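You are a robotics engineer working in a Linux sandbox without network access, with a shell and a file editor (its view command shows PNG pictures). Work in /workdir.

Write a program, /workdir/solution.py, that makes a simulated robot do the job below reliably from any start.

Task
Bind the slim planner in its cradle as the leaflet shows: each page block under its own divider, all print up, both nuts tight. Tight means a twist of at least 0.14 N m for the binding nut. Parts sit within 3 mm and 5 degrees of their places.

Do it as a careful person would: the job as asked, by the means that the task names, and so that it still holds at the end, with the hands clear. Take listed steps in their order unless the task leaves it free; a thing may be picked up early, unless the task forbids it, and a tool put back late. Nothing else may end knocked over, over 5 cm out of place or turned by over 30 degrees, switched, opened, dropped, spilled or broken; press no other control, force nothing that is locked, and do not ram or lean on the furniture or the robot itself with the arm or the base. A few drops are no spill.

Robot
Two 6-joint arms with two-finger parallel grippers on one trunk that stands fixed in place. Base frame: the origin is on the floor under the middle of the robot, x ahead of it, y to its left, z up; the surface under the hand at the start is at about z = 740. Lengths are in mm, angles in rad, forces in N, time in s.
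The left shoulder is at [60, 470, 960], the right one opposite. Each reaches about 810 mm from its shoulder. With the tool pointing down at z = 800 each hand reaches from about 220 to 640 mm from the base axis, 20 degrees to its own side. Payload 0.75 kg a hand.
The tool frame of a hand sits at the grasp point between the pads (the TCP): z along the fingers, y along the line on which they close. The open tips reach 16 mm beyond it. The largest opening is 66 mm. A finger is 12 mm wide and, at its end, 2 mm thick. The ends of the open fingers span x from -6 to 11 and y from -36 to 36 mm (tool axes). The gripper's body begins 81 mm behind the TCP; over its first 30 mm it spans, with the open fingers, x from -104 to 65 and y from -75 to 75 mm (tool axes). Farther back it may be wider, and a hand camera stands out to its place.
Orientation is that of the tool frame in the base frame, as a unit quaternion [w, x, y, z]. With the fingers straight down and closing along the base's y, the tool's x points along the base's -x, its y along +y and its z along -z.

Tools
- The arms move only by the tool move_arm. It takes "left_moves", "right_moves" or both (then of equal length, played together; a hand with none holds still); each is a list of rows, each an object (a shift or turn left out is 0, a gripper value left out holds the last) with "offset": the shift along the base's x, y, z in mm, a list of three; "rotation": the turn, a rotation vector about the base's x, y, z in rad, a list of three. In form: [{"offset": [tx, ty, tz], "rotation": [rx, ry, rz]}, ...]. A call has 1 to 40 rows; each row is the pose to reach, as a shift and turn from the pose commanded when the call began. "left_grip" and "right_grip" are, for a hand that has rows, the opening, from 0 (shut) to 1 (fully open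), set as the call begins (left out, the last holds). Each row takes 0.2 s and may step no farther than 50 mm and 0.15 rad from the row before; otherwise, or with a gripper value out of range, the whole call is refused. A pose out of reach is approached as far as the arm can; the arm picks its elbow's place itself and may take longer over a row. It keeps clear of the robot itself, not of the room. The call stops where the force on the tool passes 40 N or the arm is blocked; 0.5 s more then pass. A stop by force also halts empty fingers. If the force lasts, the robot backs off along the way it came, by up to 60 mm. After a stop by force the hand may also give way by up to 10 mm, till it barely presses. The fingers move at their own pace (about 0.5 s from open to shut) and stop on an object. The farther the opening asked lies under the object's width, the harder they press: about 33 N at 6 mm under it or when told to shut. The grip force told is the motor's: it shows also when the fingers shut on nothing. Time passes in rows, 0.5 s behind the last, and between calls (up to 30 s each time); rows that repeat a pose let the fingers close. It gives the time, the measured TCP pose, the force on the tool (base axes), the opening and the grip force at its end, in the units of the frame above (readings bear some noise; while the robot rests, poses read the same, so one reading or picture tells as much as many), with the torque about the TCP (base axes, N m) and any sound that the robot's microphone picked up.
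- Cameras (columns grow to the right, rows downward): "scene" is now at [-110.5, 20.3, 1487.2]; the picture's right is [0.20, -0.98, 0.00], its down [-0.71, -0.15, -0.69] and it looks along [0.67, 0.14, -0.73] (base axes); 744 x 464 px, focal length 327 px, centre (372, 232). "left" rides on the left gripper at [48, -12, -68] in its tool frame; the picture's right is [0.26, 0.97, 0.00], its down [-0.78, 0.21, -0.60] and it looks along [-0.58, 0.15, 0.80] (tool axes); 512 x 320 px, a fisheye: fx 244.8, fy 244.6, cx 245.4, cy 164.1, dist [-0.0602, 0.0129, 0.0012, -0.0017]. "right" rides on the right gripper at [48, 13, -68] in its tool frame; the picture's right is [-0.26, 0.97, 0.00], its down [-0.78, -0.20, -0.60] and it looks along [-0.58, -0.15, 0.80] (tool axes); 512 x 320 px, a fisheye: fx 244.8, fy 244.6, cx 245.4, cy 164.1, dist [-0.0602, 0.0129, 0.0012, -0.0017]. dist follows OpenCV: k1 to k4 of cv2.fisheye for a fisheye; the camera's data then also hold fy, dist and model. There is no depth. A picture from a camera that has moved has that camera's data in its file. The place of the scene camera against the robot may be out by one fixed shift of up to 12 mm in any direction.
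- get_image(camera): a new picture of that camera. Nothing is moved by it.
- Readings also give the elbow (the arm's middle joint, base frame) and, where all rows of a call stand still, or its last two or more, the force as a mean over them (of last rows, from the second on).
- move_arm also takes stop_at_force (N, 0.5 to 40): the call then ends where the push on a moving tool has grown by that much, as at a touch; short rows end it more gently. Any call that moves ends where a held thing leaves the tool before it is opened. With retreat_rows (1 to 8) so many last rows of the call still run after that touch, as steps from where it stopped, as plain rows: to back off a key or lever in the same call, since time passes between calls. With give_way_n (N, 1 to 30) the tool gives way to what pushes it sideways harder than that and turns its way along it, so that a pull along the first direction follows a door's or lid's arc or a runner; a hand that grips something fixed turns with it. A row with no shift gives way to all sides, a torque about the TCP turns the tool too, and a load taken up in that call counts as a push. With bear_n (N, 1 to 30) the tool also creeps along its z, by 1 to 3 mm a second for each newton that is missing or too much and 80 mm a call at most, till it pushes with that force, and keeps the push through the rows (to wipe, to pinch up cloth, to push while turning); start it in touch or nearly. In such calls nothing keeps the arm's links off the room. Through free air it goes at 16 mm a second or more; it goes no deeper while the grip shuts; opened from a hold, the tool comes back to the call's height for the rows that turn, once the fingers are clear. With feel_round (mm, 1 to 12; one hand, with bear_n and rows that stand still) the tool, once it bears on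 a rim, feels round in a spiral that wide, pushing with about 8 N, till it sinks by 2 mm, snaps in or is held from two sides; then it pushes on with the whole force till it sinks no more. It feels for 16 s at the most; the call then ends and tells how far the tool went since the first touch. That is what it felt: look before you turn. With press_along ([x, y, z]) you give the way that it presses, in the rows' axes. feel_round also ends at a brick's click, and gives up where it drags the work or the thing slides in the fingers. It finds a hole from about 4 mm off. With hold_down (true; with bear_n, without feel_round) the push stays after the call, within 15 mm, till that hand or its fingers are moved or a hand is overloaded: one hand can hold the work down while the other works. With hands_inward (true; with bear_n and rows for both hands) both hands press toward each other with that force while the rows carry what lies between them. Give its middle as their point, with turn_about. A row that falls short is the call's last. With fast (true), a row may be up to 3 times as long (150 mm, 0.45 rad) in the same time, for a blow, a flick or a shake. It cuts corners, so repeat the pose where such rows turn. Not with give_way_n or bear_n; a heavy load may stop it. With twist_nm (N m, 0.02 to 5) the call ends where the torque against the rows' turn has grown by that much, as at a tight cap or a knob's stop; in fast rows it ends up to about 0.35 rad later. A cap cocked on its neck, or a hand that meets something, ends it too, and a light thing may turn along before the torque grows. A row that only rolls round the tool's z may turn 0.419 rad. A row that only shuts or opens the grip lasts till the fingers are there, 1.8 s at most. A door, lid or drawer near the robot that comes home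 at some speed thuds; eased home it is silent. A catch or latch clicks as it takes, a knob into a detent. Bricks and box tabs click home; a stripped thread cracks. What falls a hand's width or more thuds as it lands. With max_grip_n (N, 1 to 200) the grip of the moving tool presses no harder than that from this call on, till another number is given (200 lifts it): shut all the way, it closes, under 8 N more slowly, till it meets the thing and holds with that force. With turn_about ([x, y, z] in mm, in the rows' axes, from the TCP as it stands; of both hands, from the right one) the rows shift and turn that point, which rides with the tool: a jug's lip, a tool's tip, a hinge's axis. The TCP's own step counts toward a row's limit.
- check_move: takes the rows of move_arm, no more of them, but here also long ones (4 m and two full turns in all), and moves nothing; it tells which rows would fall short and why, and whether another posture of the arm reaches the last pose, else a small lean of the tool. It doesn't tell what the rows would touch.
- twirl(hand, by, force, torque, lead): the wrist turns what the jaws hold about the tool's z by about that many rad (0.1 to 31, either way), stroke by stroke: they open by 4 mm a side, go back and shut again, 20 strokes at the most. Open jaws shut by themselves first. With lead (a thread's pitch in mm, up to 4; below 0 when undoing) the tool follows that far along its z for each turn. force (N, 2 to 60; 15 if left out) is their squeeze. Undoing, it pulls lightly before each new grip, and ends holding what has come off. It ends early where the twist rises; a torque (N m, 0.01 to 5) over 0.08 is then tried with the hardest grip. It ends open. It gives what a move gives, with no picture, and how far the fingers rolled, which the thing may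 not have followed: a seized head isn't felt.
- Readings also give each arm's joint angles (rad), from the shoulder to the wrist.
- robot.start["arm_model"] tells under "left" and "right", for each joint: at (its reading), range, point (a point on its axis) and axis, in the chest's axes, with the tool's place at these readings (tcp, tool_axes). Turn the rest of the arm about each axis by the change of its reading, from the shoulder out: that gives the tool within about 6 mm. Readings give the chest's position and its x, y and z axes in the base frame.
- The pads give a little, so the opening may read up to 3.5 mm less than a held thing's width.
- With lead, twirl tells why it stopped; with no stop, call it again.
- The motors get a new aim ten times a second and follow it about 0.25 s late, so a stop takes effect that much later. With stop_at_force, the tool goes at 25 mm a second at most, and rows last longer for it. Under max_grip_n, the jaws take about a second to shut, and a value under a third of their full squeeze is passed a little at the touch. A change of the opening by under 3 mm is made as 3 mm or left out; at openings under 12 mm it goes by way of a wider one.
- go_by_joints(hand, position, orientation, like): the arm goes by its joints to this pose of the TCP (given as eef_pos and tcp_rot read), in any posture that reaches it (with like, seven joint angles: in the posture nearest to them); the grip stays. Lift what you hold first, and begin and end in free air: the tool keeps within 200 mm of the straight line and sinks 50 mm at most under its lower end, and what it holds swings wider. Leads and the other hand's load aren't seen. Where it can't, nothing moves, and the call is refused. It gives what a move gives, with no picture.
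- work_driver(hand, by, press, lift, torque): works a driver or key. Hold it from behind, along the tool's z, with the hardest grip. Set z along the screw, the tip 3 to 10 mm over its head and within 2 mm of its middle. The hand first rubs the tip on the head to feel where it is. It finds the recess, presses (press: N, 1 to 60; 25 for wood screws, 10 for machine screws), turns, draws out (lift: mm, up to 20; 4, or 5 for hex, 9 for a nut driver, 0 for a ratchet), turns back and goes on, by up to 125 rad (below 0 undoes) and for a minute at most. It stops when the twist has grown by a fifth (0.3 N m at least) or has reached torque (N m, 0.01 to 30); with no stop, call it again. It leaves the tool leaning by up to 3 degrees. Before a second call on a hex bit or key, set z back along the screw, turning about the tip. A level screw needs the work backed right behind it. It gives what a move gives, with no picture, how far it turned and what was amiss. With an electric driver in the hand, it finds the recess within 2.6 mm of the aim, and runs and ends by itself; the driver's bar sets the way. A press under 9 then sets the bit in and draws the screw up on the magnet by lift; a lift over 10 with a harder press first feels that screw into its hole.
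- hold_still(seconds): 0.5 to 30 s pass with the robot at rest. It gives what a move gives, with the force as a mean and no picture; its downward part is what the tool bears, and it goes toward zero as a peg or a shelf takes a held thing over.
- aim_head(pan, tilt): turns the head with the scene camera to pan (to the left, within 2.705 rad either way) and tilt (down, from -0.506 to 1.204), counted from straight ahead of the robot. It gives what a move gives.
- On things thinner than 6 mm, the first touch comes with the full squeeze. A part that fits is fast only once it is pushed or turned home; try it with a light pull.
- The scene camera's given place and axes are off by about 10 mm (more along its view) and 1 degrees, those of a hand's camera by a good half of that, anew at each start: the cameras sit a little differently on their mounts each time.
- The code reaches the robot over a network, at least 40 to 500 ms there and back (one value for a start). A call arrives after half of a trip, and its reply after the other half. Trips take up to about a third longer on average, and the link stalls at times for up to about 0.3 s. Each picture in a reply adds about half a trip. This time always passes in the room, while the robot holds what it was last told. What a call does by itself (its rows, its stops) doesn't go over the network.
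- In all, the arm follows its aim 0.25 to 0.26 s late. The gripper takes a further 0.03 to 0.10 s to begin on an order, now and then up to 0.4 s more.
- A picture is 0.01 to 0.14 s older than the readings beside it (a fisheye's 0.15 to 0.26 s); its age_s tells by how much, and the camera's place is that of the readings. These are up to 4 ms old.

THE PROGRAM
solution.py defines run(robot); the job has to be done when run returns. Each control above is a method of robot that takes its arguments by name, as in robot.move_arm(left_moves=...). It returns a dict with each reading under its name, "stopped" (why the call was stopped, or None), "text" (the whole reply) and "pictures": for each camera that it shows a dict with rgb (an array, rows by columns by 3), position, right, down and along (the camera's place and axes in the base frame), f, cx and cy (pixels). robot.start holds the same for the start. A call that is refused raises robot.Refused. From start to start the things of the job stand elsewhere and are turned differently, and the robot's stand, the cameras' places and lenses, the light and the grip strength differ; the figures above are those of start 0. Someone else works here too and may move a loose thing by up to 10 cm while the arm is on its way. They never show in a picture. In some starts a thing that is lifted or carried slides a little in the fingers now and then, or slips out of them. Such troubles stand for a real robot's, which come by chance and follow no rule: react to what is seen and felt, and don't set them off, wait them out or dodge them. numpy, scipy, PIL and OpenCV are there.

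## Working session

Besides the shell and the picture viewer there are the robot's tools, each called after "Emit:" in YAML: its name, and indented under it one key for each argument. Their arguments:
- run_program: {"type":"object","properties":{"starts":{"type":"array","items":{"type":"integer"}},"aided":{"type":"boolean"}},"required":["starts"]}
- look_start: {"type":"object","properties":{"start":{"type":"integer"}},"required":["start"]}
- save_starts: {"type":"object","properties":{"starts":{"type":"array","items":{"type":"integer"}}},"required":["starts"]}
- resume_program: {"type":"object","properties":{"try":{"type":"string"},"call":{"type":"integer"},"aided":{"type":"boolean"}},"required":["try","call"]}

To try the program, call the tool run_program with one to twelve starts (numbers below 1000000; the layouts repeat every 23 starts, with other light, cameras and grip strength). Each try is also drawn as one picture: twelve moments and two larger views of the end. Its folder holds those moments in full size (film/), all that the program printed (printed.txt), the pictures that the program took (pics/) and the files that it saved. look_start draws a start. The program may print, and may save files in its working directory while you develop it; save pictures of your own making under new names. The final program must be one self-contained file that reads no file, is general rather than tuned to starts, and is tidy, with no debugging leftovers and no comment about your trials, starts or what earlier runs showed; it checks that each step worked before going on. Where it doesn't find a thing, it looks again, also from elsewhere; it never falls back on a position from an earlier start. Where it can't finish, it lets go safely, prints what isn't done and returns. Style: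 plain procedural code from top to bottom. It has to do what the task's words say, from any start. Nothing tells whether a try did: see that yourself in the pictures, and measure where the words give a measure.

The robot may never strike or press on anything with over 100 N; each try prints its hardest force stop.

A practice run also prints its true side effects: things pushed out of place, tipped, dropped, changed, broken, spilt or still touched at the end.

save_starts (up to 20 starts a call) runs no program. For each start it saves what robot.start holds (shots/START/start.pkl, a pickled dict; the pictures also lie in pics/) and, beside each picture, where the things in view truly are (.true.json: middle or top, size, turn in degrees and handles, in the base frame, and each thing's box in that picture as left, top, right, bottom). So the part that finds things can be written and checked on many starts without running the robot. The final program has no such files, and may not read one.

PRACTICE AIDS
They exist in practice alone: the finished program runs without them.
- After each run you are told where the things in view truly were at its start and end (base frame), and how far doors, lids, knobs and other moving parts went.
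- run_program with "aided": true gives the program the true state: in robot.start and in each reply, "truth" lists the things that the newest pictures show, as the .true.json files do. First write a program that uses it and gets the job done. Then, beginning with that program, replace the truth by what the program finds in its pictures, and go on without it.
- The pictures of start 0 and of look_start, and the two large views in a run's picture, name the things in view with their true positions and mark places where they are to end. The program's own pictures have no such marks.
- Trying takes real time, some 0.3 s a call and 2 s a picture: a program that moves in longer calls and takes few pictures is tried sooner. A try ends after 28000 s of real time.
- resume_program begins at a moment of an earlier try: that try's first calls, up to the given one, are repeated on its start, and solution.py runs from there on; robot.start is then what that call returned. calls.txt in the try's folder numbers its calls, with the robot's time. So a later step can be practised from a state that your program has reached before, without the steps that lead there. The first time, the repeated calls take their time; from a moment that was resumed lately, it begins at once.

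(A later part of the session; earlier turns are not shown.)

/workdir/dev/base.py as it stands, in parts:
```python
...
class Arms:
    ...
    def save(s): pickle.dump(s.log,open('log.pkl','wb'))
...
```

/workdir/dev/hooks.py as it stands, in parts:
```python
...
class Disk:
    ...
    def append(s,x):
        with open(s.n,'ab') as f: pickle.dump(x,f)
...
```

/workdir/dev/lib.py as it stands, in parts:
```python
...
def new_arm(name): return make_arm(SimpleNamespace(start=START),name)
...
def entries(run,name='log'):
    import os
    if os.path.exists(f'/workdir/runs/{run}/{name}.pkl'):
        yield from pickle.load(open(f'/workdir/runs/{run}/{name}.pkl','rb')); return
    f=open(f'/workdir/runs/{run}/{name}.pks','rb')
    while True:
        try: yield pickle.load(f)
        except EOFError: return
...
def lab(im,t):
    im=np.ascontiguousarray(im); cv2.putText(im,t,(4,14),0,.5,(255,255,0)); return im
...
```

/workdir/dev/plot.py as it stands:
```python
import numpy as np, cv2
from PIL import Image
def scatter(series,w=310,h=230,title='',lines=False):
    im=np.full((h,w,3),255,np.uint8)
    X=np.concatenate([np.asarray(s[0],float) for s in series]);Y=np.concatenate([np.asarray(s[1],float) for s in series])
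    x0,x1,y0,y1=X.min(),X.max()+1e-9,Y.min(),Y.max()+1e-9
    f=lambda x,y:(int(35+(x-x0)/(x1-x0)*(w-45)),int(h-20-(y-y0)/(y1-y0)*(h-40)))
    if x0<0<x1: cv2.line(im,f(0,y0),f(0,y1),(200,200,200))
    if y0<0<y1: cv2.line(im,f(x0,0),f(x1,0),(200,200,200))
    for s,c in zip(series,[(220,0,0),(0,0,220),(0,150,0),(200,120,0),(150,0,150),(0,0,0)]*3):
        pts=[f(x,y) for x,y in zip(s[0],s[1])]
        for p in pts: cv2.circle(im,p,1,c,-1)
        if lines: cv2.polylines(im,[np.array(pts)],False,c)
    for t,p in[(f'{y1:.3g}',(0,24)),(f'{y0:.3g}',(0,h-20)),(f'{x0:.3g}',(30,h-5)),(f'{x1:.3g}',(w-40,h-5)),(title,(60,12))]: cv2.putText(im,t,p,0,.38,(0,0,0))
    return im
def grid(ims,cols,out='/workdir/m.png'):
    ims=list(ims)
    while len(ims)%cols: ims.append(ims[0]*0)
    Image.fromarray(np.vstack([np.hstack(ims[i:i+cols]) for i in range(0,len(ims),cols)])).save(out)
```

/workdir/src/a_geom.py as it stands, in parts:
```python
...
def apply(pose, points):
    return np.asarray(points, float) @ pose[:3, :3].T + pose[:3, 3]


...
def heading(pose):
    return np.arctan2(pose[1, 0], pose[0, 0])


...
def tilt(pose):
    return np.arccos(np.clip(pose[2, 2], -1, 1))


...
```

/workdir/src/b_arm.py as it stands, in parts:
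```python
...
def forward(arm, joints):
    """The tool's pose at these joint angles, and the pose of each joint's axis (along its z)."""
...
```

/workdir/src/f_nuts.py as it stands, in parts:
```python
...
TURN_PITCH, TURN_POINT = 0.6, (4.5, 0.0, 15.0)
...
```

```bash
cd /workdir; cat src/b_arm.py | sed -n 1,222p; sed -n 490,525p src/e_sheets.py; sed -n 590,610p src/e_sheets.py; cat dev/t82.py
```

```text
# ---------------------------------------------------------------- the arms

UPPER_ARM, FOREARM, HAND = (59.5, 300.0), 300.0, 199.8
FULL_OPENING = 66.0
JOINT_LOW = np.array([-3.0, -1.7, 0.36, -2.9, 0.12, -2.98])
JOINT_HIGH = np.array([3.0, 1.22, 2.35, 2.9, 2.1, 2.98])  # the elbow's limit keeps the hand off the shoulder
JOINT_SCATTER = np.array([0.8, 2.0, 2.5, 2.0, 2.5, 2.5]) / 1000
JOINT_SETS = [np.flatnonzero(used) for used in itertools.product((0, 1), repeat=6) if any(used)]


def make_arm(robot, name):
    """All that is known of an arm: its camera's mount, its joints' zero errors, and where it took what it holds."""
    side = 1 if name == 'left' else -1
    shoulder = np.add(robot.start['arm_model'][name]['point'][1], robot.start['chest position'])
    right, along = np.array([0.2562 * side, 0.9666, 0.0]), np.array([-0.577, 0.153 * side, 0.802])
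    mount = shift(47.8, -12.3 * side, -67.7)
    mount[:3, :3] = Rotation.from_matrix(np.c_[right, np.cross(along, right), along]).as_matrix()
    arm = SimpleNamespace(robot=robot, name=name, side=side, shoulder=shoulder, mount=mount, zero=np.zeros(6),
                          source=None)
    take_reading(arm, robot.start)
    arm.aim = arm.joints.copy()
    return arm


def forward(arm, joints):
    """The tool's pose at these joint angles, and the pose of each joint's axis (along its z)."""
    waist = shift(*arm.shoulder) @ turn('z', -arm.side * joints[0])
    upper = waist @ turn('y', joints[1])
    fore = upper @ shift(UPPER_ARM[0], 0, UPPER_ARM[1]) @ turn('y', joints[2])
    wrist = fore @ shift(z=FOREARM) @ turn('z', -arm.side * joints[3])
    hand = wrist @ turn('y', joints[4])
    tool = hand @ turn('z', -arm.side * joints[5]) @ shift(z=HAND)
    axes = [-arm.side * waist[:3, 2], upper[:3, 1], fore[:3, 1], -arm.side * wrist[:3, 2], hand[:3, 1],
            -arm.side * tool[:3, 2]]
    return tool, np.array(axes), np.array([link[:3, 3] for link in (waist, upper, fore, wrist, hand, hand)])


def jacobian(arm, joints, point):
    """How a point that rides with the tool shifts, and the tool turns, with each joint."""
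    _, axes, pivots = forward(arm, joints)
    return np.c_[np.cross(axes, point - pivots), axes].T


def joints_for(arm, tool):
    """The joint readings at which the tool truly has this pose, or None if it is out of reach."""
    out = apply(tool, [0, 0, -HAND]) - arm.shoulder
    upper, span = np.hypot(*UPPER_ARM), np.linalg.norm(out)
    if not 100 < span < upper + FOREARM:
        return None
    bearing, slope = np.arctan2(out[1], out[0]), np.arctan2(np.hypot(out[0], out[1]), out[2])
    shoulder = slope - np.arccos((upper ** 2 + span ** 2 - FOREARM ** 2) / (2 * upper * span)) - np.arctan2(*UPPER_ARM)
    fore = slope + np.arccos((FOREARM ** 2 + span ** 2 - upper ** 2) / (2 * FOREARM * span))
    wrist = (inverse(turn('z', bearing) @ turn('y', fore)) @ tool)[:3, :3]
    swivel, roll = np.arctan2(wrist[1, 2], wrist[0, 2]), np.arctan2(wrist[2, 1], -wrist[2, 0])
    bend = np.arccos(wrist[2, 2])
    joints = np.array([-arm.side * bearing, shoulder, fore - shoulder, -arm.side * swivel, bend, -arm.side * roll])
    joints -= arm.zero
    return joints if (joints > JOINT_LOW).all() and (joints < JOINT_HIGH).all() else None


def joints_within_reach(arm, tool):
    joints = None if tool is None else joints_for(arm, tool)
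    if joints is None:
        raise Trouble(f'a place is out of the reach of the {arm.name} arm')
    return joints


def in_reach(arm, tool, spare=0.12):
    """Whether the arm gets there with so many rad to spare in every joint, and not by tipping its wrist over."""
    joints = joints_for(arm, tool)
    if joints is None or (abs(joints[3]) > 1.4 and joints[4] < 0.6):
        return False
    return (joints > JOINT_LOW + spare).all() and (joints < JOINT_HIGH - spare).all()


def take_reading(arm, reply):
    """Keeps the opening, and the joint angles refined by the finer reading of the tool's pose."""
    joints = np.delete(reply[arm.name + '_joint angles'], 2)
    read = shift(*reply[arm.name + '_eef_pos'])
    read[:3, :3] = Rotation.from_quat(np.roll(reply[arm.name + '_tcp_rot'], -1)).as_matrix()
    weight = np.array([0.01, 0.01, 0.01, 1, 1, 1])
    slope = jacobian(arm, joints, read[:3, 3]) * weight[:, None]
    error = gap(read, forward(arm, joints)[0]) * weight
    arm.joints = joints + np.linalg.solve(slope.T @ slope + np.eye(6), slope.T @ error)
    arm.opening = reply[arm.name + '_grip_width']
    arm.reply = reply


def tool_pose(arm):
    return forward(arm, arm.joints + arm.zero)[0]


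def friction_lead(arm, joints, way):
    """How far each motor's aim must lie from its joint to move it this way (1, -1; 0 to leave it at rest)."""
    sag = 4.4e-5 * np.linalg.norm((forward(arm, joints)[0][:3, 3] - arm.shoulder)[:2])
    middle = np.array([0.0, -sag - 0.001, -0.008, 0.0, 0.0, 0.0])
    return middle + way * np.array([0.002, sag - 0.002, 0.006, 0.003, 0.004, 0.004])


def order(arm, control, **arguments):
    """Calls one of the robot's controls and keeps this arm's readings."""
    try:
        take_reading(arm, getattr(arm.robot, control)(**arguments))
    except arm.robot.Refused as refusal:
        raise Trouble(f'the robot refused a move ({refusal})') from None
    return arm.reply


def send(arm, aims, **options):
    """Plays a list of motor aims (joint angles) as rows, in as many calls as that takes."""
    poses, last = [], arm.aim
    for aim in aims:
        step = gap(forward(arm, aim)[0], forward(arm, last)[0])
        count = 1 + int(max(np.linalg.norm(step[:3]) / 42, np.linalg.norm(step[3:]) / 0.142,
                            np.abs(aim - last).max() / 0.3))
        poses += [last + (aim - last) * (i + 1) / count for i in range(count)]
        last = aim
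    for first in range(0, len(poses), 21):
        batch, start = poses[first:first + 21], forward(arm, arm.aim)[0]
        steps = [gap(forward(arm, aim)[0], start) for aim in batch]
        rows = [{'offset': step[:3].tolist(), 'rotation': step[3:].tolist()} for step in steps]
        reply = order(arm, 'move_arm', **{arm.name + '_moves': rows}, **options)
        arm.aim = batch[-1]
        if reply['stopped'] or 'out of reach' in reply['text']:
            arm.aim = arm.joints.copy()
            if 'left the tool' in str(reply['stopped']):
                arm.source = None
            raise Trouble(f"the {arm.name} arm did not get through: {reply['stopped'] or 'out of reach'}")


def aims_along(arm, path, share=1.0):
    """The aims that take the joints along a path, each led by its friction the way that it is going."""
    ways = share * np.clip(np.diff(path, axis=0) / 0.002, -1, 1)
    aims = [joints + friction_lead(arm, joints, way) for joints, way in zip(path, [0.8 * ways[0], *ways])]
    return aims + aims[-1:]


def follow(arm, path):
    send(arm, aims_along(arm, [arm.joints, *path]))


def way_to(arm, goal, step):
    """The joints' path to a pose with the wrist in a straight line, turning the tool the way round that they allow."""
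    start, end = tool_pose(arm), joints_within_reach(arm, goal)
    wrist = apply(start, [0, 0, -HAND])
    way = apply(goal, [0, 0, -HAND]) - wrist
    leans = [turn('z', -heading(pose)) @ shift(*-pose[:3, 3]) @ pose for pose in (start, goal)]
    lean = gap(leans[1], leans[0])
    short = (heading(goal) - heading(start) + np.pi) % (2 * np.pi) - np.pi
    for swing in (short, short - 2 * np.pi * np.sign(short)):
        count = int(max(np.linalg.norm(way) / step, np.hypot(swing, np.linalg.norm(lean)) / 0.11)) + 1
        path = [joints_for(arm, shift(*wrist + share * way) @ turn('z', heading(start) + share * swing)
                           @ twist(share * lean) @ leans[0] @ shift(z=HAND))
                for share in np.arange(1, count + 1) / count]
        path = [joints for joints in path if joints is not None]
        if np.abs(np.diff([arm.joints] + path, axis=0)).max() < 1.0:
            return path
    return np.linspace(arm.joints, end, int(np.abs(end - arm.joints).max() / 0.08) + 2)[1:]


def travel(arm, goal, step=35.0):
    follow(arm, way_to(arm, goal, step))


def nudge(arm, error, point, weight):
    """One small correction, made with those joints that are likely to leave the least weighted error."""
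    slope, wanted, best = weight @ jacobian(arm, arm.joints + arm.zero, point), weight @ error, None
    for used in JOINT_SETS:
        part = slope[:, used]
        step = np.linalg.solve(part.T @ part + np.eye(len(used)) * 100, part.T @ wanted)
        left = np.sum((wanted - part @ step) ** 2) + np.sum((part * JOINT_SCATTER[used]) ** 2) + 100 * step @ step
        if best is None or left < best[0]:
            best = left, used, step
    step = np.zeros(6)
    step[best[1]] = best[2]
    move_joints(arm, step)


def move_joints(arm, step):
    """Moves some joints a little while the others stay at rest."""
    way = np.sign(step)
    lead, present = friction_lead(arm, arm.joints, way), arm.aim - arm.joints
    lead += way * np.clip(way * (present - lead), 0, 0.012)
    send(arm, [arm.joints + step + lead] * 2)


def settle(arm, goal, tolerance, held=np.eye(4), tries=10, on_arc=False):
    """Corrects until held, a pose in the tool's axes, is within tolerance (across, height, tilt, heading) of goal.

    With on_arc, it may stand higher or lower along the arc on which the shoulder alone moves it."""
    weight = np.diag(1 / np.array(tolerance)[[0, 0, 1, 2, 2, 3]])
    if on_arc:
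        arc = jacobian(arm, arm.joints + arm.zero, goal[:3, 3])[:3, 1]
        weight[:2, 2] = -arc[:2] / arc[2] / tolerance[0]
    for attempt in range(tries + 1):
        now = tool_pose(arm) @ held
        error = gap(goal, now)
        if np.hypot(*(weight @ error)[:2]) < 1 and np.abs(weight @ error).max() < 1:
            return True
        if attempt < tries:
            nudge(arm, error, now[:3, 3], weight)
    return False


def grip_order(arm, opening, force=200):
    return {arm.name + '_grip': min(opening / FULL_OPENING, 1.0), 'max_grip_n': force}


def set_grip(arm, opening, force=200, wait=3):
    """Opens or shuts the fingers to so many mm while the arm rests."""
    send(arm, [arm.joints + friction_lead(arm, arm.joints, 0)] * wait, **grip_order(arm, opening, force))


def jump(arm, goal):
    """Goes to a pose in free air by its joints, which also makes the motors' aim known exactly."""
    aim = joints_within_reach(arm, goal)
    pose = forward(arm, aim)[0]
    orientation = np.roll(Rotation.from_matrix(pose[:3, :3]).as_quat(), 1)
    order(arm, 'go_by_joints', hand=arm.name, position=pose[:3, 3].tolist(), orientation=orientation.tolist(),
          like=np.insert(aim, 2, 0).tolist())
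    arm.aim = aim

        travel(arm, tool_pose(arm) @ shift(z=-35), step=6)
    rise(arm, tool_pose(arm)[2, 3] + 45)


def see_planner(work, arm, guess):
    """The back cover's pose as this arm finds it by the top sheet, from where it puts sheets on; or None."""
    top, found = top_sheet(work), []
    on_top = shift(*work.back.holes[0] - top.holes[0]) @ inverse(work.back.pose) @ stack_top(work)
    if arm.opening < FULL_OPENING - 2:
        open_hand(arm, FULL_OPENING)
    for x, y, z in ((0, 3, 0), (6, -3, 10)):
        height = POST_HEIGHT + 8 + z + 14 * bool(work.bound)
        hover(work, arm, guess @ shift(x, y, height) @ leaning(0.52) @ shift(*-FINGER_TIP))
        fit = sight(look(arm), top, guess @ on_top, 16, 0.1, IN_CRADLE, least=0.5 if work.bound else 0.7)
        if fit and same_way(fit.pose, guess):
            found.append(gap(level(fit.pose) @ inverse(on_top), guess))
    if not found or (work.bound and (len(found) < 2 or np.abs(found[0] - found[1])[:2].max() > 3)):
        return None
    change = np.mean(found, axis=0)
    return shift(*change[:3]) @ guess @ turn('z', change[5])


def follow_planner(work, arm):
    """Looks whether the planner has shifted by more than its sheets' play, and if so keeps its new place."""
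    seen = see_planner(work, arm, arm.planner)
    if seen is None or not -6 < seen[2, 3] - arm.planner[2, 3] < 3:
        return
    shifts = apply(seen, work.back.holes) - apply(arm.planner, work.back.holes)
    if 2.2 < np.linalg.norm(shifts[:, :2], axis=1).max() < 25:
        moved = at_height(seen, arm.planner[2, 3]) @ inverse(arm.planner)
        work.back.pose = moved @ work.back.pose
        for each in work.arms:
            each.planner = moved @ each.planner


def start_on_posts(arm, sheet, held, tips):
    return score > max(0.3, search(view, before, stack_top(work), 8, 0)[1]) and in_place


def press_down(work, arm, place):
    """Presses the top sheet down with the shut fingers between the posts. Tells whether it lies as low as place."""
    tool = place @ shift(0, 15) @ turn('z', -0.6 * arm.side) @ leaning(0.35) @ shift(0, 0, -FINGER_TIP[2])
    hover(work, arm, at_height(tool, tip_of(arm, work.back.holes[0])[2, 3] + 36))
    set_grip(arm, 0)
    travel(arm, shift(z=-3) @ tool, step=5)
    for _ in range(3):
        before = tool_pose(arm)[2, 3]
        lower_by_shoulder(arm, 4)
        height = tool_pose(arm)[2, 3] - tool[2, 3]
        if before - tool_pose(arm)[2, 3] < 1.5 and height < 2.5:
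            break
    if DEBUG: print('   touch', round(height, 1))
    rise(arm)
    return height < 2.5


def is_bound(work, arm, sheet, in_doubt):
exec(open('/workdir/dev/lib.py').read())
for run in ['040_start20','040_start52','040_start57','040_start61']:
    V=[e for e in entries(run) if e['kind']=='view' and e['tag']=='screw_down']; zero=V[0]['zero']
    A={e['call']:e for e in entries(run,'aims') if e['tag']=='screw_down'}
    row=[]; out=[]
    for m in entries(run,'moves'):
        if m['call'] in A:
            e=A[m['call']]; arm=new_arm(e['arm']); T=forward(arm,e['joints']+zero)[0]
            tw=-np.dot(m['reply'][e['arm']+'_wrist_torque'],T[:3,2])/np.cos(.6)
            if e['grip'] is not None:
                if len(row)>4: out.append(row)
                row=[]
            if e['opening']<23: row.append(np.r_[100*tw,apply(T,TURN_POINT),m['reply'][e['arm']+'_wrist_force'],e['opening']])
    print(run,V[0]['arm'])
    out=[np.array(r) for r in out]
    sel=[i for i,r in enumerate(out) if r[:,0].max()>20]
    for i in [sel[0]-1]+sel[:2]:
        r=out[i]; r[:,1:4]-=[535,21,810]
        for k,n in ((0,'tw'),(1,'x'),(2,'y'),(3,'z'),(6,'Fz'),(7,'op')): print(f'  {n:3}',' '.join(f'{x:5.1f}' for x in r[:,k]))
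        print()
```

```bash
cd /workdir; cat > dev/t83.py <<'E'
import sys
exec(open('/workdir/dev/lib.py').read())
run=sys.argv[1]; a,b=int(sys.argv[2]),int(sys.argv[3])
V=[e for e in entries(run) if e['kind']=='view' and e['tag']=='screw_down']; zero=V[0]['zero']
A={e['call']:e for e in entries(run,'aims') if e['tag']=='screw_down'}
print(V[0]['arm'], list(next(iter(A.values())).keys()))
for m in entries(run,'moves'):
    if m['call'] in A and a<=m['call']<=b:
        e=A[m['call']]; arm=new_arm(e['arm']); T=forward(arm,e['joints']+zero)[0]
        tw=-np.dot(m['reply'][e['arm']+'_wrist_torque'],T[:3,2])/np.cos(.6)
        p=apply(T,TURN_POINT)-[535,21,810]
        print(m['call'], 'grip' if e['grip'] is not None else '    ', f"op {e['opening']:4.1f} tw {100*tw:4.0f} p",np.round(p,1),'F',np.round(m['reply'][e['arm']+'_wrist_force'],0),'hd',round(np.degrees(heading(T))),'tilt',round(180-np.degrees(tilt(T)),1), m['reply']['text'].count('sound'))
E
python3 dev/t83.py 056_start115 835 903; ls runs/056_start115/pics | tail -60 | tr '\n' ' '
```

```text
left ['call', 'tag', 'arm', 'before', 'aim0', 'aims', 'joints', 'aim', 'opening', 'grip']
749_right.json 749_right.png 753_scene.json 753_scene.png 758_right.json 758_right.png 762_right.json 762_right.png 768_right.json 768_right.png 776_right.json 776_right.png 781_right.json 781_right.png 789_right.json 789_right.png 792_right.json 792_right.png 798_right.json 798_right.png 805_left.json 805_left.png 808_left.json 808_left.png 821_left.json 821_left.png 839_left.json 839_left.png 845_left.json 845_left.png 852_left.json 852_left.png 858_left.json 858_left.png 864_left.json 864_left.png 871_left.json 871_left.png 877_left.json 877_left.png 883_left.json 883_left.png 890_left.json 890_left.png 905_left.json 905_left.png 931_left.json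 931_left.png 955_left.json 955_left.png 960_left.json 960_left.png 973_right.json 973_right.png 980_left.json 980_left.png 983_left.json 983_left.png 996_left.json 996_left.png Traceback (most recent call last):
  File "/workdir/dev/t83.py", line 12, in <module>
    print(m['call'], 'grip' if e['grip'] is not None else '    ', f"op {e['opening']:4.1f} tw {100*tw:4.0f} p",np.round(p,1),'F',np.round(m['reply'][e['arm']+'_wrist_force'],0),'hd',round(np.degrees(heading(T))),'tilt',round(180-np.degrees(tilt(T)),1), m['reply']['text'].count('sound'))
                                                                                                                                                                                                                                                             ~~~~~~~~~~^^^^^^^^
KeyError: 'text'
```

```bash
cd /workdir; cat dev/cs.py; sed -n 885,905p runs/056_start115/calls.txt | cut -c1-160; cat runs/056_start115/printed.txt | tail -8; cat dev/lib.py
```

```text
import sys,numpy as np,cv2,glob,os
from PIL import Image
run=sys.argv[1]; a,b=int(sys.argv[2]),int(sys.argv[3]); crop=len(sys.argv)>4
fs=sorted(glob.glob(f'/workdir/runs/{run}/pics/*.png'),key=lambda f:int(os.path.basename(f).split('_')[0]))
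fs=[f for f in fs if a<=int(os.path.basename(f).split('_')[0])<=b]
ims=[]
for f in fs:
    im=np.array(Image.open(f).convert('RGB'))
    im=cv2.resize(im[110:290,110:380],(360,240),interpolation=cv2.INTER_CUBIC) if crop and 'scene' not in f else cv2.resize(im,(360,240),interpolation=cv2.INTER_AREA)
    cv2.putText(im,os.path.basename(f)[:-4],(4,14),0,.5,(255,255,0)); ims.append(im)
while len(ims)%5: ims.append(ims[0]*0)
Image.fromarray(np.vstack([np.hstack(ims[i:i+5]) for i in range(0,len(ims),5)])).save('/workdir/m.png')
885 1304.6 s move_arm
886 1306.0 s move_arm
887 1307.5 s move_arm
888 1308.9 s move_arm
889 1310.3 s move_arm
890 1311.8 s move_arm
891 1313.2 s move_arm
892 1314.6 s move_arm
893 1316.1 s move_arm
894 1320.9 s move_arm
895 1322.0 s hold_still
896 1322.2 s get_image
897 1323.4 s move_arm
898 1325.8 s move_arm
899 1328.5 s move_arm
900 1329.6 s hold_still
901 1329.7 s get_image
902 1331.4 s move_arm
903 1332.6 s move_arm
904 1333.5 s go_by_joints
905 1334.7 s move_arm
.
.
.
[1033] Trying again: a nut binds before it is down on the cover.
[1070] Trying again: a nut binds before it is down on the cover.
Stopped: a nut binds before it is down on the cover. Not done: tightening the nuts.
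SUMMARY calls 1135
END calls 1135 rss 209 cpu 58 wall 3330 recoveries 5
import glob,sys,pickle,time
sys.path.insert(0,'/workdir/dev')
exec(''.join(open(f).read() for f in sorted(glob.glob('/workdir/src/*.py'))))
from PIL import Image
from plot import grid, scatter
np.set_printoptions(precision=2,suppress=True,linewidth=200)
START=pickle.load(open('/workdir/shots/0/start.pkl','rb'))
def new_arm(name): return make_arm(SimpleNamespace(start=START),name)
def old_view(arm,e):
    take_reading(arm,e['prev']); v=make_view(e['pic'],tool_pose(arm)@arm.mount); v.arm,v.joints,v.opening=arm,arm.joints.copy(),arm.opening; mask_fingers(v); return v
def old_pics(s): return [e for e in pickle.load(open(f'/workdir/runs/009_start{s}/log.pkl','rb')) if e['kind']=='pic']
def draw(view,items,k=1,mask=True,crop=None):
    im=view.rgb.copy()
    if mask: im[...,2]+=60*(1-view.clear)
    im=np.clip(im,0,255).astype(np.uint8)
    if k!=1: im=cv2.resize(im,None,fx=k,fy=k,interpolation=cv2.INTER_CUBIC)
    for P,c in items:
        for u in project(view,apply(inverse(view.camera),P)).reshape(-1,2):
            u=np.round((u+.5)*k-.5).astype(int)
            if 0<=u[0]<im.shape[1] and 0<=u[1]<im.shape[0]: im[u[1],u[0]]=c
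    return im
def ortho(view,pose,L=90,W=45,k=5,pts=None):
    x,y=np.meshgrid(np.arange(-L,L,1/k),np.arange(W,-W,-1/k))
    px=project(view,apply(inverse(view.camera)@pose,np.stack([x,y,0*x],-1))).astype(np.float32)
    o=np.clip(cv2.remap(view.rgb,px[...,0],px[...,1],cv2.INTER_CUBIC),0,255).astype(np.uint8)
    if pts is not None:
        for p in pts: cv2.circle(o,(int(round((p[0]+L)*k)),int(round((W-p[1])*k))),1,(255,0,0),-1)
    return o
def entries(run,name='log'):
    import os
    if os.path.exists(f'/workdir/runs/{run}/{name}.pkl'):
        yield from pickle.load(open(f'/workdir/runs/{run}/{name}.pkl','rb')); return
    f=open(f'/workdir/runs/{run}/{name}.pks','rb')
    while True:
        try: yield pickle.load(f)
        except EOFError: return
def view_of(e):
    arm=new_arm(e['arm']); arm.zero,arm.mount,arm.joints,arm.opening=e['zero'],e['mount'],e['joints'],e['opening']
    v=make_view(e['pic'],tool_pose(arm)@arm.mount); v.arm,v.joints,v.opening,v.tag,v.call=arm,e['joints'],e['opening'],e['tag'],e['call']; mask_fingers(v); return v
def load_views(run,a=0,b=10**9): return [view_of(e) for e in entries(run) if e['kind']=='view' and a<=e['call']<=b]
def state(run,n):
    w=pickle.load(open(f'/workdir/runs/{run}/state_{n}.pkl','rb'))[0]
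    new={s.name:s for s in leaflet_order()}
    for s in [w.back]+w.loose+w.bound:
        pose=s.pose; s.__dict__.update(new[s.name].__dict__); s.pose=pose
    return w
def six(p):
    g=gap(p,np.eye(4)); return np.r_[g[:3],np.degrees(g[3:])]
def lab(im,t):
    im=np.ascontiguousarray(im); cv2.putText(im,t,(4,14),0,.5,(255,255,0)); return im
import json
def pic_of(run,name):
    j=json.load(open(f'/workdir/runs/{run}/pics/{name}.json')); j['rgb']=np.array(Image.open(f'/workdir/runs/{run}/pics/{name}.png').convert('RGB')); return j
def scene_of(pic):
    camera=shift(*pic['position']); camera[:3,:3]=Rotation.from_matrix(np.c_[pic['right'],pic['down'],pic['along']]).as_matrix()
    return make_view(pic,camera)
```

```bash
cd /workdir; sed -i "s/, m\['reply'\]\['text'\].count('sound'))/)/" dev/t83.py; python3 dev/t83.py 056_start115 765 903
```

```text
left ['call', 'tag', 'arm', 'before', 'aim0', 'aims', 'joints', 'aim', 'opening', 'grip']
765      op 30.7 tw    3 p [-5.9  3.2 22.3] F [-8.  9.  2.] hd -175 tilt 34.4
768      op 30.7 tw    3 p [-4.7  2.9  3.9] F [-7.  9.  1.] hd -175 tilt 34.4
769      op 30.7 tw   -2 p [-4.9  1.7  4.8] F [-0. -2. -0.] hd -174 tilt 34.8
770 grip op 18.7 tw   -5 p [-4.9  1.2  5.4] F [ 6. -8. -0.] hd 175 tilt 34.5
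771      op 18.7 tw    1 p [-4.5  1.5  5.3] F [ 5. -7.  1.] hd 166 tilt 34.5
772      op 18.7 tw   -5 p [-4.5  1.7  5.1] F [ 6. -7.  1.] hd 156 tilt 34.5
773      op 18.6 tw   -2 p [-4.2  1.5  5.2] F [ 6. -6. -0.] hd 146 tilt 34.8
774      op 18.6 tw   -4 p [-4.6  1.4  4.8] F [ 6. -6.  0.] hd 136 tilt 34.6
775      op 18.6 tw    0 p [-5.3  1.5  4.6] F [-8.  8.  2.] hd 127 tilt 34.5
776      op 18.6 tw   -7 p [-5.3  1.1  4.8] F [-9.  8.  3.] hd 117 tilt 34.6
777      op 18.6 tw   -2 p [-5.3  1.   4.5] F [-9.  7.  2.] hd 107 tilt 34.8
778      op 18.6 tw   -5 p [-5.6  1.3  4.6] F [-8.  6.  1.] hd 97 tilt 34.7
779      op 18.6 tw    2 p [-5.7  0.9  4.4] F [-11.   6.   2.] hd 88 tilt 34.5
780 grip op 30.6 tw    2 p [-5.4  1.9  5.4] F [-7. 10.  1.] hd -175 tilt 34.4
781 grip op 17.7 tw    4 p [-5.3  0.9  4.4] F [-10.   7.   2.] hd 87 tilt 34.5
782 grip op 30.7 tw    3 p [-5.9  1.2  5.5] F [-7. 10.  2.] hd -175 tilt 34.5
785 grip op 17.8 tw    2 p [-4.8  1.6  4.9] F [-8.  6.  4.] hd 87 tilt 34.7
786 grip op 30.8 tw    1 p [-5.9  0.7  4.3] F [-7. 10.  1.] hd -175 tilt 34.4
787 grip op 17.8 tw   -5 p [-4.6  1.9  3.2] F [-9.  6.  1.] hd 87 tilt 34.4
788 grip op 30.8 tw    3 p [-5.4  1.   4.4] F [-6. 10.  1.] hd -175 tilt 34.1
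791 grip op 17.8 tw   -5 p [-4.7  1.5  2.1] F [-11.   8.   2.] hd 87 tilt 34.4
792 grip op 30.8 tw    1 p [-5.1  1.4  4.2] F [-2.  5.  2.] hd -175 tilt 34.4
793 grip op 17.8 tw   -0 p [-4.8  1.   4. ] F [-10.   7.   2.] hd 87 tilt 34.7
794 grip op 30.8 tw   -1 p [-6.7  0.1  3.7] F [-7. 11.  1.] hd -175 tilt 34.4
797 grip op 17.8 tw    0 p [-4.5  1.9  2.5] F [-9.  7.  1.] hd 87 tilt 34.4
798 grip op 30.8 tw    0 p [-6.6  1.4  3.4] F [-7. 10.  0.] hd -175 tilt 34.4
799 grip op 17.8 tw    5 p [-4.2  2.   3.6] F [-9.  7.  2.] hd 88 tilt 34.4
800 grip op 30.8 tw   -1 p [-6.4  1.4  3.2] F [-7. 10.  1.] hd -175 tilt 34.4
803 grip op 17.7 tw   -6 p [-4.7  2.3  2.7] F [-10.   7.   1.] hd 87 tilt 34.7
804 grip op 30.7 tw    4 p [-6.6  1.7  2.8] F [-7.  9.  2.] hd -175 tilt 34.3
805 grip op 17.8 tw   -2 p [-4.3  1.6  2.5] F [-10.   8.   2.] hd 88 tilt 34.5
806 grip op 30.8 tw    1 p [-5.4  1.2  2.8] F [-5.  8.  2.] hd -175 tilt 34.2
809 grip op 17.8 tw    4 p [-5.2  1.8  2.6] F [-9.  6.  1.] hd 87 tilt 34.4
810 grip op 30.8 tw    1 p [-5.7  1.3  2.3] F [-2.  3.  1.] hd -175 tilt 34.4
811 grip op 17.8 tw   -2 p [-4.9  1.   2.1] F [-10.   6.   2.] hd 87 tilt 34.3
812 grip op 30.8 tw   -3 p [-6.7  1.9  2.7] F [-6. 10.  1.] hd -175 tilt 34.5
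815 grip op 17.8 tw    3 p [-4.5  2.3  1.6] F [-9.  6.  2.] hd 88 tilt 34.4
816 grip op 30.8 tw   -4 p [-6.5  1.   2.3] F [-6. 10.  1.] hd -175 tilt 34.4
817 grip op 17.8 tw   -2 p [-3.9  2.1  2.3] F [-10.   8.   3.] hd 87 tilt 34.5
818 grip op 30.8 tw    5 p [-6.5  1.7  2. ] F [-7. 10.  1.] hd -175 tilt 34.4
821 grip op 17.7 tw    3 p [-4.   2.2  1.4] F [-9.  7.  2.] hd 87 tilt 34.3
822 grip op 30.7 tw   -1 p [-6.6  1.5  1. ] F [-8. 10.  2.] hd -175 tilt 34.4
823 grip op 17.7 tw   -2 p [-4.2  3.2  0.2] F [-9.  6.  1.] hd 87 tilt 34.5
824 grip op 30.7 tw    1 p [-5.9  0.8  0.7] F [-7. 10.  2.] hd -175 tilt 34.3
827 grip op 17.7 tw   -8 p [-4.4  2.1  0.6] F [-4.  2.  2.] hd 87 tilt 34.7
828 grip op 30.7 tw    3 p [-6.2  1.2  1.8] F [-7. 10.  1.] hd -175 tilt 34.3
829 grip op 17.7 tw    6 p [-4.   2.   0.7] F [-8.  6.  2.] hd 87 tilt 34.6
830 grip op 30.7 tw    3 p [-5.7  1.6  1.2] F [-7.  8.  2.] hd -175 tilt 34.3
833 grip op 17.8 tw   -3 p [-4.7  1.8  0.3] F [-9.  6.  2.] hd 87 tilt 34.3
834 grip op 30.8 tw   -2 p [-5.2  1.   1.9] F [-2.  2.  2.] hd -175 tilt 34.2
835 grip op 17.7 tw   -1 p [-4.6  0.3  2.2] F [ 6. -8. -0.] hd 175 tilt 34.7
836      op 17.6 tw   -3 p [-4.5  0.5  2.2] F [ 7. -8. -0.] hd 166 tilt 34.6
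837      op 17.6 tw   -2 p [-4.6  0.4  2. ] F [ 5. -7. -2.] hd 156 tilt 34.6
838      op 17.6 tw   -2 p [-4.4  0.5  2. ] F [ 7. -8. -2.] hd 146 tilt 34.5
839      op 17.6 tw   -1 p [-4.6  0.7  1.8] F [ 7. -7. -1.] hd 136 tilt 34.8
840      op 17.6 tw   -2 p [-4.9  1.1  1.5] F [-7.  6.  2.] hd 127 tilt 34.6
841      op 17.6 tw   -7 p [-4.7  1.1  1.6] F [-8.  6.  3.] hd 117 tilt 34.7
842      op 17.6 tw    1 p [-5.   1.   1.4] F [-8.  5.  2.] hd 107 tilt 34.6
843      op 17.6 tw   -1 p [-5.   1.3  1.7] F [-8.  7.  3.] hd 97 tilt 34.4
844      op 17.6 tw    0 p [-4.6  1.4  1.5] F [-10.   6.   1.] hd 88 tilt 34.5
845 grip op 30.6 tw    1 p [-6.5  1.3  2. ] F [-7. 10.  2.] hd -175 tilt 34.4
848      op 30.3 tw   -0 p [-6.9  1.1 -1.4] F [ 3. -7.  3.] hd -176 tilt 34.3
849 grip op 17.6 tw   -9 p [-6.3  0.3 -0.7] F [ 6. -9. -0.] hd 175 tilt 34.6
850      op 17.6 tw    1 p [-5.8  1.1 -0.8] F [ 4. -5. -1.] hd 166 tilt 34.4
851      op 17.6 tw    6 p [-5.6  1.2 -0.8] F [ 3. -6.  0.] hd 156 tilt 34.4
852      op 17.6 tw    2 p [-5.4  1.8 -0.9] F [ 6. -7. -1.] hd 146 tilt 34.5
853      op 17.6 tw   -8 p [-5.1  1.9 -1. ] F [ 5. -4. -1.] hd 136 tilt 34.5
854      op 17.6 tw   -8 p [-5.   2.2 -1.3] F [-8.  9.  4.] hd 127 tilt 34.3
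855      op 17.6 tw   -7 p [-4.6  2.1 -1.4] F [-9.  8.  3.] hd 117 tilt 34.3
856      op 17.6 tw   -3 p [-4.5  2.3 -1.4] F [-8.  7.  2.] hd 107 tilt 34.5
857      op 17.6 tw   -8 p [-4.6  2.6 -1.2] F [-8.  6.  1.] hd 97 tilt 34.4
858      op 17.6 tw   -5 p [-4.2  2.3 -1.3] F [-10.   7.   1.] hd 88 tilt 34.4
859 grip op 30.6 tw   -5 p [-6.6  1.3 -0.2] F [-3.  5.  1.] hd -175 tilt 34.5
860 grip op 17.6 tw   -2 p [-6.2  0.6 -0.4] F [ 5. -8. -2.] hd 175 tilt 34.2
861      op 17.6 tw   -5 p [-6.   0.8 -0.2] F [ 3. -5. -0.] hd 166 tilt 34.2
862      op 17.6 tw  -11 p [-5.8  1.4 -0.6] F [ 5. -8. -2.] hd 156 tilt 34.6
863      op 17.6 tw   -4 p [-5.6  1.8 -0.5] F [ 5. -4.  0.] hd 146 tilt 34.5
864      op 17.6 tw   -9 p [-5.5  2.2 -0.8] F [ 1. -1. -2.] hd 136 tilt 34.2
865      op 17.6 tw    0 p [-5.   2.5 -1.1] F [-10.   9.   4.] hd 127 tilt 34.5
866      op 17.6 tw   -5 p [-4.8  2.4 -1. ] F [-11.   9.   3.] hd 117 tilt 34.5
867      op 17.6 tw   -0 p [-4.6  2.6 -1.1] F [-8.  7.  3.] hd 107 tilt 34.5
868      op 17.6 tw   -2 p [-4.   2.7 -1.1] F [-9.  9.  2.] hd 97 tilt 34.3
869      op 17.6 tw    1 p [-3.8  2.9 -1. ] F [-6.  5.  1.] hd 87 tilt 34.5
870 grip op 31.5 tw   -0 p [-5.9  0.3 -0.9] F [-1. -0.  3.] hd -175 tilt 34.2
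873 grip op 17.6 tw    2 p [-5.9  0.4 -0.9] F [  7. -11.  -2.] hd 175 tilt 34.5
874      op 17.6 tw   -8 p [-5.6  1.  -0.7] F [ 8. -9. -2.] hd 166 tilt 34.3
875      op 17.6 tw   -3 p [-5.6  1.2 -0.8] F [ 6. -7. -2.] hd 156 tilt 34.5
876      op 17.6 tw   -2 p [-5.3  1.  -1.1] F [ 6. -7. -2.] hd 146 tilt 34.3
877      op 17.6 tw   -7 p [-5.   0.9 -1.2] F [ 6. -5. -1.] hd 136 tilt 34.6
878      op 17.6 tw   -3 p [-5.4  1.1 -1.3] F [-6.  6.  1.] hd 127 tilt 34.3
879      op 17.6 tw   -6 p [-5.2  1.  -1.5] F [-9.  7.  2.] hd 117 tilt 34.5
880      op 17.6 tw   -8 p [-5.1  1.7 -1.4] F [-8.  6.  1.] hd 107 tilt 34.4
881      op 17.6 tw   -1 p [-4.9  1.8 -1.4] F [-8.  5.  1.] hd 98 tilt 34.5
882      op 17.6 tw    6 p [-4.8  2.  -1.3] F [-8.  5.  0.] hd 88 tilt 34.4
883 grip op 30.6 tw    1 p [-6.9  1.6  0.5] F [-7. 10.  1.] hd -175 tilt 34.5
884 grip op 17.6 tw   -7 p [-6.   0.2  0.8] F [ 4. -7. -0.] hd 175 tilt 34.5
885      op 17.6 tw   -5 p [-5.8  0.8  0.8] F [ 3. -6. -0.] hd 166 tilt 34.5
886      op 17.6 tw    2 p [-5.5  1.   0.7] F [ 2. -4.  1.] hd 156 tilt 34.2
887      op 17.6 tw   -4 p [-5.2  1.4  0.5] F [ 4. -5. -0.] hd 146 tilt 34.5
888      op 17.6 tw   -6 p [-4.9  1.5  0.4] F [ 6. -4. -2.] hd 136 tilt 34.3
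889      op 17.6 tw    4 p [-4.7  1.7  0.3] F [-9.  9.  3.] hd 127 tilt 34.5
890      op 17.6 tw    5 p [-4.7  2.   0.1] F [-8.  6.  1.] hd 117 tilt 34.6
891      op 17.6 tw    8 p [-4.2  2.1  0.1] F [-9.  6.  4.] hd 107 tilt 34.6
892      op 17.6 tw   12 p [-3.9  2.1 -0.1] F [-7.  5.  3.] hd 98 tilt 34.5
893      op 17.7 tw   31 p [-3.5  2.2  0.1] F [-7.  5.  1.] hd 89 tilt 34.8
894 grip op 30.7 tw    4 p [-7.2  1.4  0.5] F [-6. 10.  2.] hd -175 tilt 34.4
897      op 30.7 tw    4 p [-4.1 -0.3 -0.4] F [-2.  2. -0.] hd -176 tilt 33.9
898 grip op 17.8 tw   33 p [-3.  -0.3  2.6] F [ 3. -6.  3.] hd 177 tilt 34.6
899 grip op 30.7 tw   -2 p [-4.4 -1.2  2. ] F [-7. 10.  2.] hd -175 tilt 34.3
902      op 30.8 tw    2 p [-5.  -2.2 50.5] F [ 2. -1. -3.] hd -175 tilt 34.1
```

```bash
cd /workdir; cat > dev/t84.py <<'E'
import sys
exec(open('/workdir/dev/lib.py').read())
run=sys.argv[1]; a,b=int(sys.argv[2]),int(sys.argv[3])
ims=[lab(np.clip(e['pic']['rgb'],0,255).astype(np.uint8),f"{e['call']} {e['tag']}") for e in entries(run) if e['kind']=='view' and a<=e['call']<=b]
ims=ims[:9]
while len(ims)%3: ims.append(ims[0]*0)
Image.fromarray(np.vstack([np.hstack(ims[i:i+3]) for i in range(0,len(ims),3)])).save('/workdir/m.png')
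E
python3 dev/t84.py 056_start115 830 930
```

```text
(no output)
```

View /workdir/m.png

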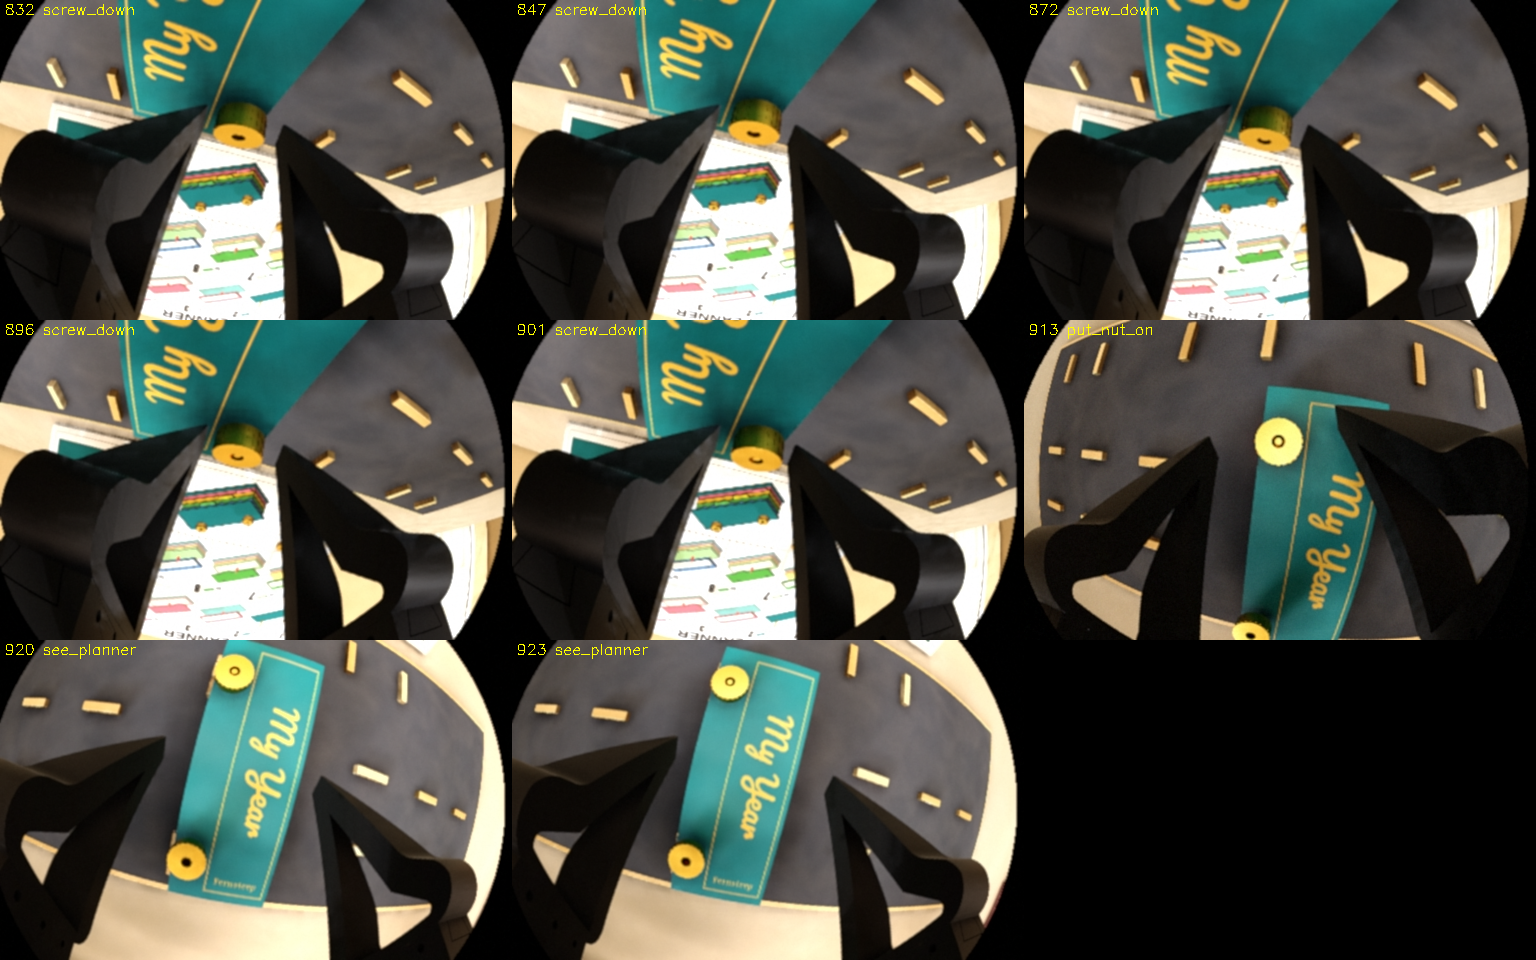

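```bash
cd /workdir; python3 dev/t83.py 056_start117 893 912; python3 dev/t83.py 056_start117 1080 1100;  python3 dev/t83.py 056_start120 912 932; python3 dev/t83.py 056_start120 1105 1125
```

```text
left ['call', 'tag', 'arm', 'before', 'aim0', 'aims', 'joints', 'aim', 'opening', 'grip']
893      op 17.7 tw   -1 p [ 2.  -4.1  0.9] F [-8.  5.  3.] hd 104 tilt 34.4
894      op 17.7 tw    3 p [ 1.8 -3.6  1. ] F [-10.   6.   2.] hd 93 tilt 34.2
895 grip op 30.6 tw   -2 p [ 1.1 -3.   1.4] F [-7.  9.  1.] hd 179 tilt 34.2
898 grip op 17.7 tw   -7 p [ 0.8 -5.2  1.5] F [ 3. -7.  0.] hd 169 tilt 34.2
899      op 17.7 tw   -3 p [ 1.  -4.9  1.4] F [ 5. -8. -1.] hd 158 tilt 34.5
900      op 17.7 tw   12 p [ 1.2 -4.6  1.5] F [ 5. -7. -1.] hd 148 tilt 34.4
901      op 17.7 tw   20 p [ 1.3 -4.4  1.4] F [ 7. -7. -1.] hd 137 tilt 34.4
902 grip op 30.6 tw   -0 p [ 1.6 -3.1  0.8] F [-7.  9.  2.] hd 180 tilt 34.2
903 grip op 17.9 tw   21 p [ 1.2 -5.3  0.8] F [ 6. -9. -1.] hd 170 tilt 34.6
904 grip op 31.1 tw   -3 p [ 1.  -3.6  0.8] F [-7. 10.  2.] hd 179 tilt 34.3
907      op 31.1 tw    4 p [-0.5 -3.2 51.1] F [-0.  0. -3.] hd 179 tilt 34.0
left ['call', 'tag', 'arm', 'before', 'aim0', 'aims', 'joints', 'aim', 'opening', 'grip']
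1081      op 30.6 tw    2 p [ 1.6 -4.9 53.8] F [-2.  3.  1.] hd 180 tilt 34.2
1082      op 30.6 tw   -0 p [ 0.4 -1.9 22.2] F [ 1. -1.  2.] hd 180 tilt 34.1
1083      op 30.6 tw   -0 p [ 0.8 -4.3 25.6] F [  8. -10.  -3.] hd 163 tilt 34.1
1084      op 30.6 tw    0 p [ 1.2 -4.9 26.3] F [ 6. -7. -2.] hd 145 tilt 34.4
1085      op 30.6 tw   -3 p [-0.4 -5.2 24.6] F [-7.  5.  0.] hd 128 tilt 34.3
1086      op 30.6 tw    1 p [-0.  -4.6 25.5] F [-9.  6.  0.] hd 110 tilt 34.2
1087      op 30.6 tw   -0 p [ 2.4 -3.4 23.9] F [-8.  5.  1.] hd 93 tilt 34.1
1088      op 30.6 tw    2 p [ 1.  -3.2 25. ] F [-7. 10.  1.] hd 180 tilt 34.1
1091      op 30.6 tw    3 p [ 3.5 -7.3  3.7] F [ 1. -0.  2.] hd 179 tilt 34.3
1092      op 30.6 tw   -1 p [ 1.1 -5.5  1.1] F [-0.  2. -0.] hd 179 tilt 33.1
1093      op 30.6 tw   11 p [ 2.1 -5.6  1.8] F [ 0. -1. -0.] hd 179 tilt 33.4
1094 grip op 17.7 tw   23 p [ 2.7 -6.2  1.7] F [ 7. -9. -0.] hd 170 tilt 34.3
1095 grip op 30.6 tw    3 p [ 2.1 -5.7  0.8] F [-7.  9.  1.] hd 179 tilt 34.0
1096 grip op 17.7 tw   30 p [ 2.8 -5.8  1. ] F [ 7. -8. -2.] hd 170 tilt 34.3
1097 grip op 30.6 tw   -2 p [ 1.8 -5.5  0.5] F [-7. 10.  2.] hd 179 tilt 33.8
1100      op 30.6 tw   -1 p [ 0.9 -7.  52.1] F [ 2. -1. -3.] hd 180 tilt 33.6
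left ['call', 'tag', 'arm', 'before', 'aim0', 'aims', 'joints', 'aim', 'opening', 'grip']
912 grip op 17.6 tw   -1 p [-0.2 -2.7  0.1] F [ 8. -9. -2.] hd 172 tilt 34.3
913      op 17.6 tw    3 p [ 0.4 -2.8  0.2] F [ 7. -8. -2.] hd 162 tilt 34.5
914      op 17.6 tw    3 p [ 0.7 -2.3  0.2] F [ 8. -8. -2.] hd 152 tilt 34.4
915      op 17.6 tw    1 p [ 1.  -1.9  0.2] F [ 9. -9. -1.] hd 141 tilt 34.5
916      op 17.6 tw   -5 p [ 1.4 -1.7  0.2] F [-6.  6.  2.] hd 131 tilt 34.6
917      op 17.6 tw    4 p [ 1.3 -1.3  0.1] F [-7.  5.  1.] hd 121 tilt 34.5
918      op 17.6 tw    9 p [ 1.4 -1.4  0.2] F [-7.  4.  1.] hd 111 tilt 34.6
919      op 17.6 tw   18 p [ 1.7 -0.7  0.2] F [-9.  7.  2.] hd 101 tilt 34.5
920      op 17.9 tw   27 p [ 2.1 -0.6  0.2] F [-8.  5.  1.] hd 92 tilt 34.5
921 grip op 30.8 tw   -1 p [-0.5 -0.9  0.9] F [-8. 10.  2.] hd -178 tilt 34.2
924 grip op 17.9 tw   25 p [-0.5 -2.5  0.8] F [ 8. -9. -1.] hd 174 tilt 34.3
925 grip op 30.8 tw   -2 p [-0.9 -0.7  0.1] F [-8. 10.  2.] hd -178 tilt 34.2
928      op 30.8 tw   -2 p [-3.9  1.  50.1] F [ 1. -1. -3.] hd -178 tilt 33.9
left ['call', 'tag', 'arm', 'before', 'aim0', 'aims', 'joints', 'aim', 'opening', 'grip']
1105      op 30.8 tw   -6 p [ 2.7 -1.  23. ] F [ 7. -9. -2.] hd 162 tilt 34.1
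1106      op 30.8 tw   -0 p [ 2.5 -0.9 23.6] F [ 9. -9. -2.] hd 145 tilt 34.1
1107      op 30.8 tw   -3 p [ 3.6 -2.  24.7] F [-6.  6.  1.] hd 128 tilt 34.3
1108      op 30.8 tw   -2 p [ 2.7 -2.  25. ] F [-9.  6. -0.] hd 111 tilt 34.3
1109      op 30.8 tw    1 p [ 2.9 -1.1 24.1] F [-11.   7.   1.] hd 93 tilt 34.3
1110      op 30.8 tw    5 p [ 2.2 -1.8 23.8] F [-9. 10.  0.] hd 179 tilt 34.1
1113      op 30.8 tw    3 p [ 2.6 -3.3  0.2] F [ 1. -2.  3.] hd 180 tilt 34.1
1114 grip op 17.9 tw   21 p [ 3.  -3.6  0.1] F [  7. -10.  -0.] hd 170 tilt 34.5
1115      op 18.2 tw   17 p [ 3.1 -3.7 -0.1] F [ 6. -9. -1.] hd 159 tilt 34.5
1116      op 18.8 tw   13 p [ 3.9 -4.1  0. ] F [ 8. -9. -1.] hd 148 tilt 34.8
1117      op 18.8 tw    3 p [ 4.2 -4.3  0.2] F [ 9. -9. -3.] hd 137 tilt 34.8
1118      op 18.2 tw   -6 p [ 3.  -3.8  0.2] F [-4.  4.  1.] hd 125 tilt 34.9
1119      op 17.9 tw   39 p [ 2.8 -3.7  0.3] F [-7.  5.  1.] hd 116 tilt 35.0
1120 grip op 30.8 tw    3 p [ 2.2 -2.6  0.1] F [-7. 10.  1.] hd 180 tilt 34.4
1121 grip op 17.9 tw  -14 p [ 3.6 -3.9  0.5] F [  7. -10.  -2.] hd 169 tilt 34.8
1122      op 17.9 tw   23 p [ 3.3 -3.7  0.2] F [ 8. -9. -2.] hd 160 tilt 34.7
1123 grip op 31.1 tw    4 p [ 2.4 -2.3  0.8] F [-8. 10.  1.] hd 179 tilt 34.4
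```

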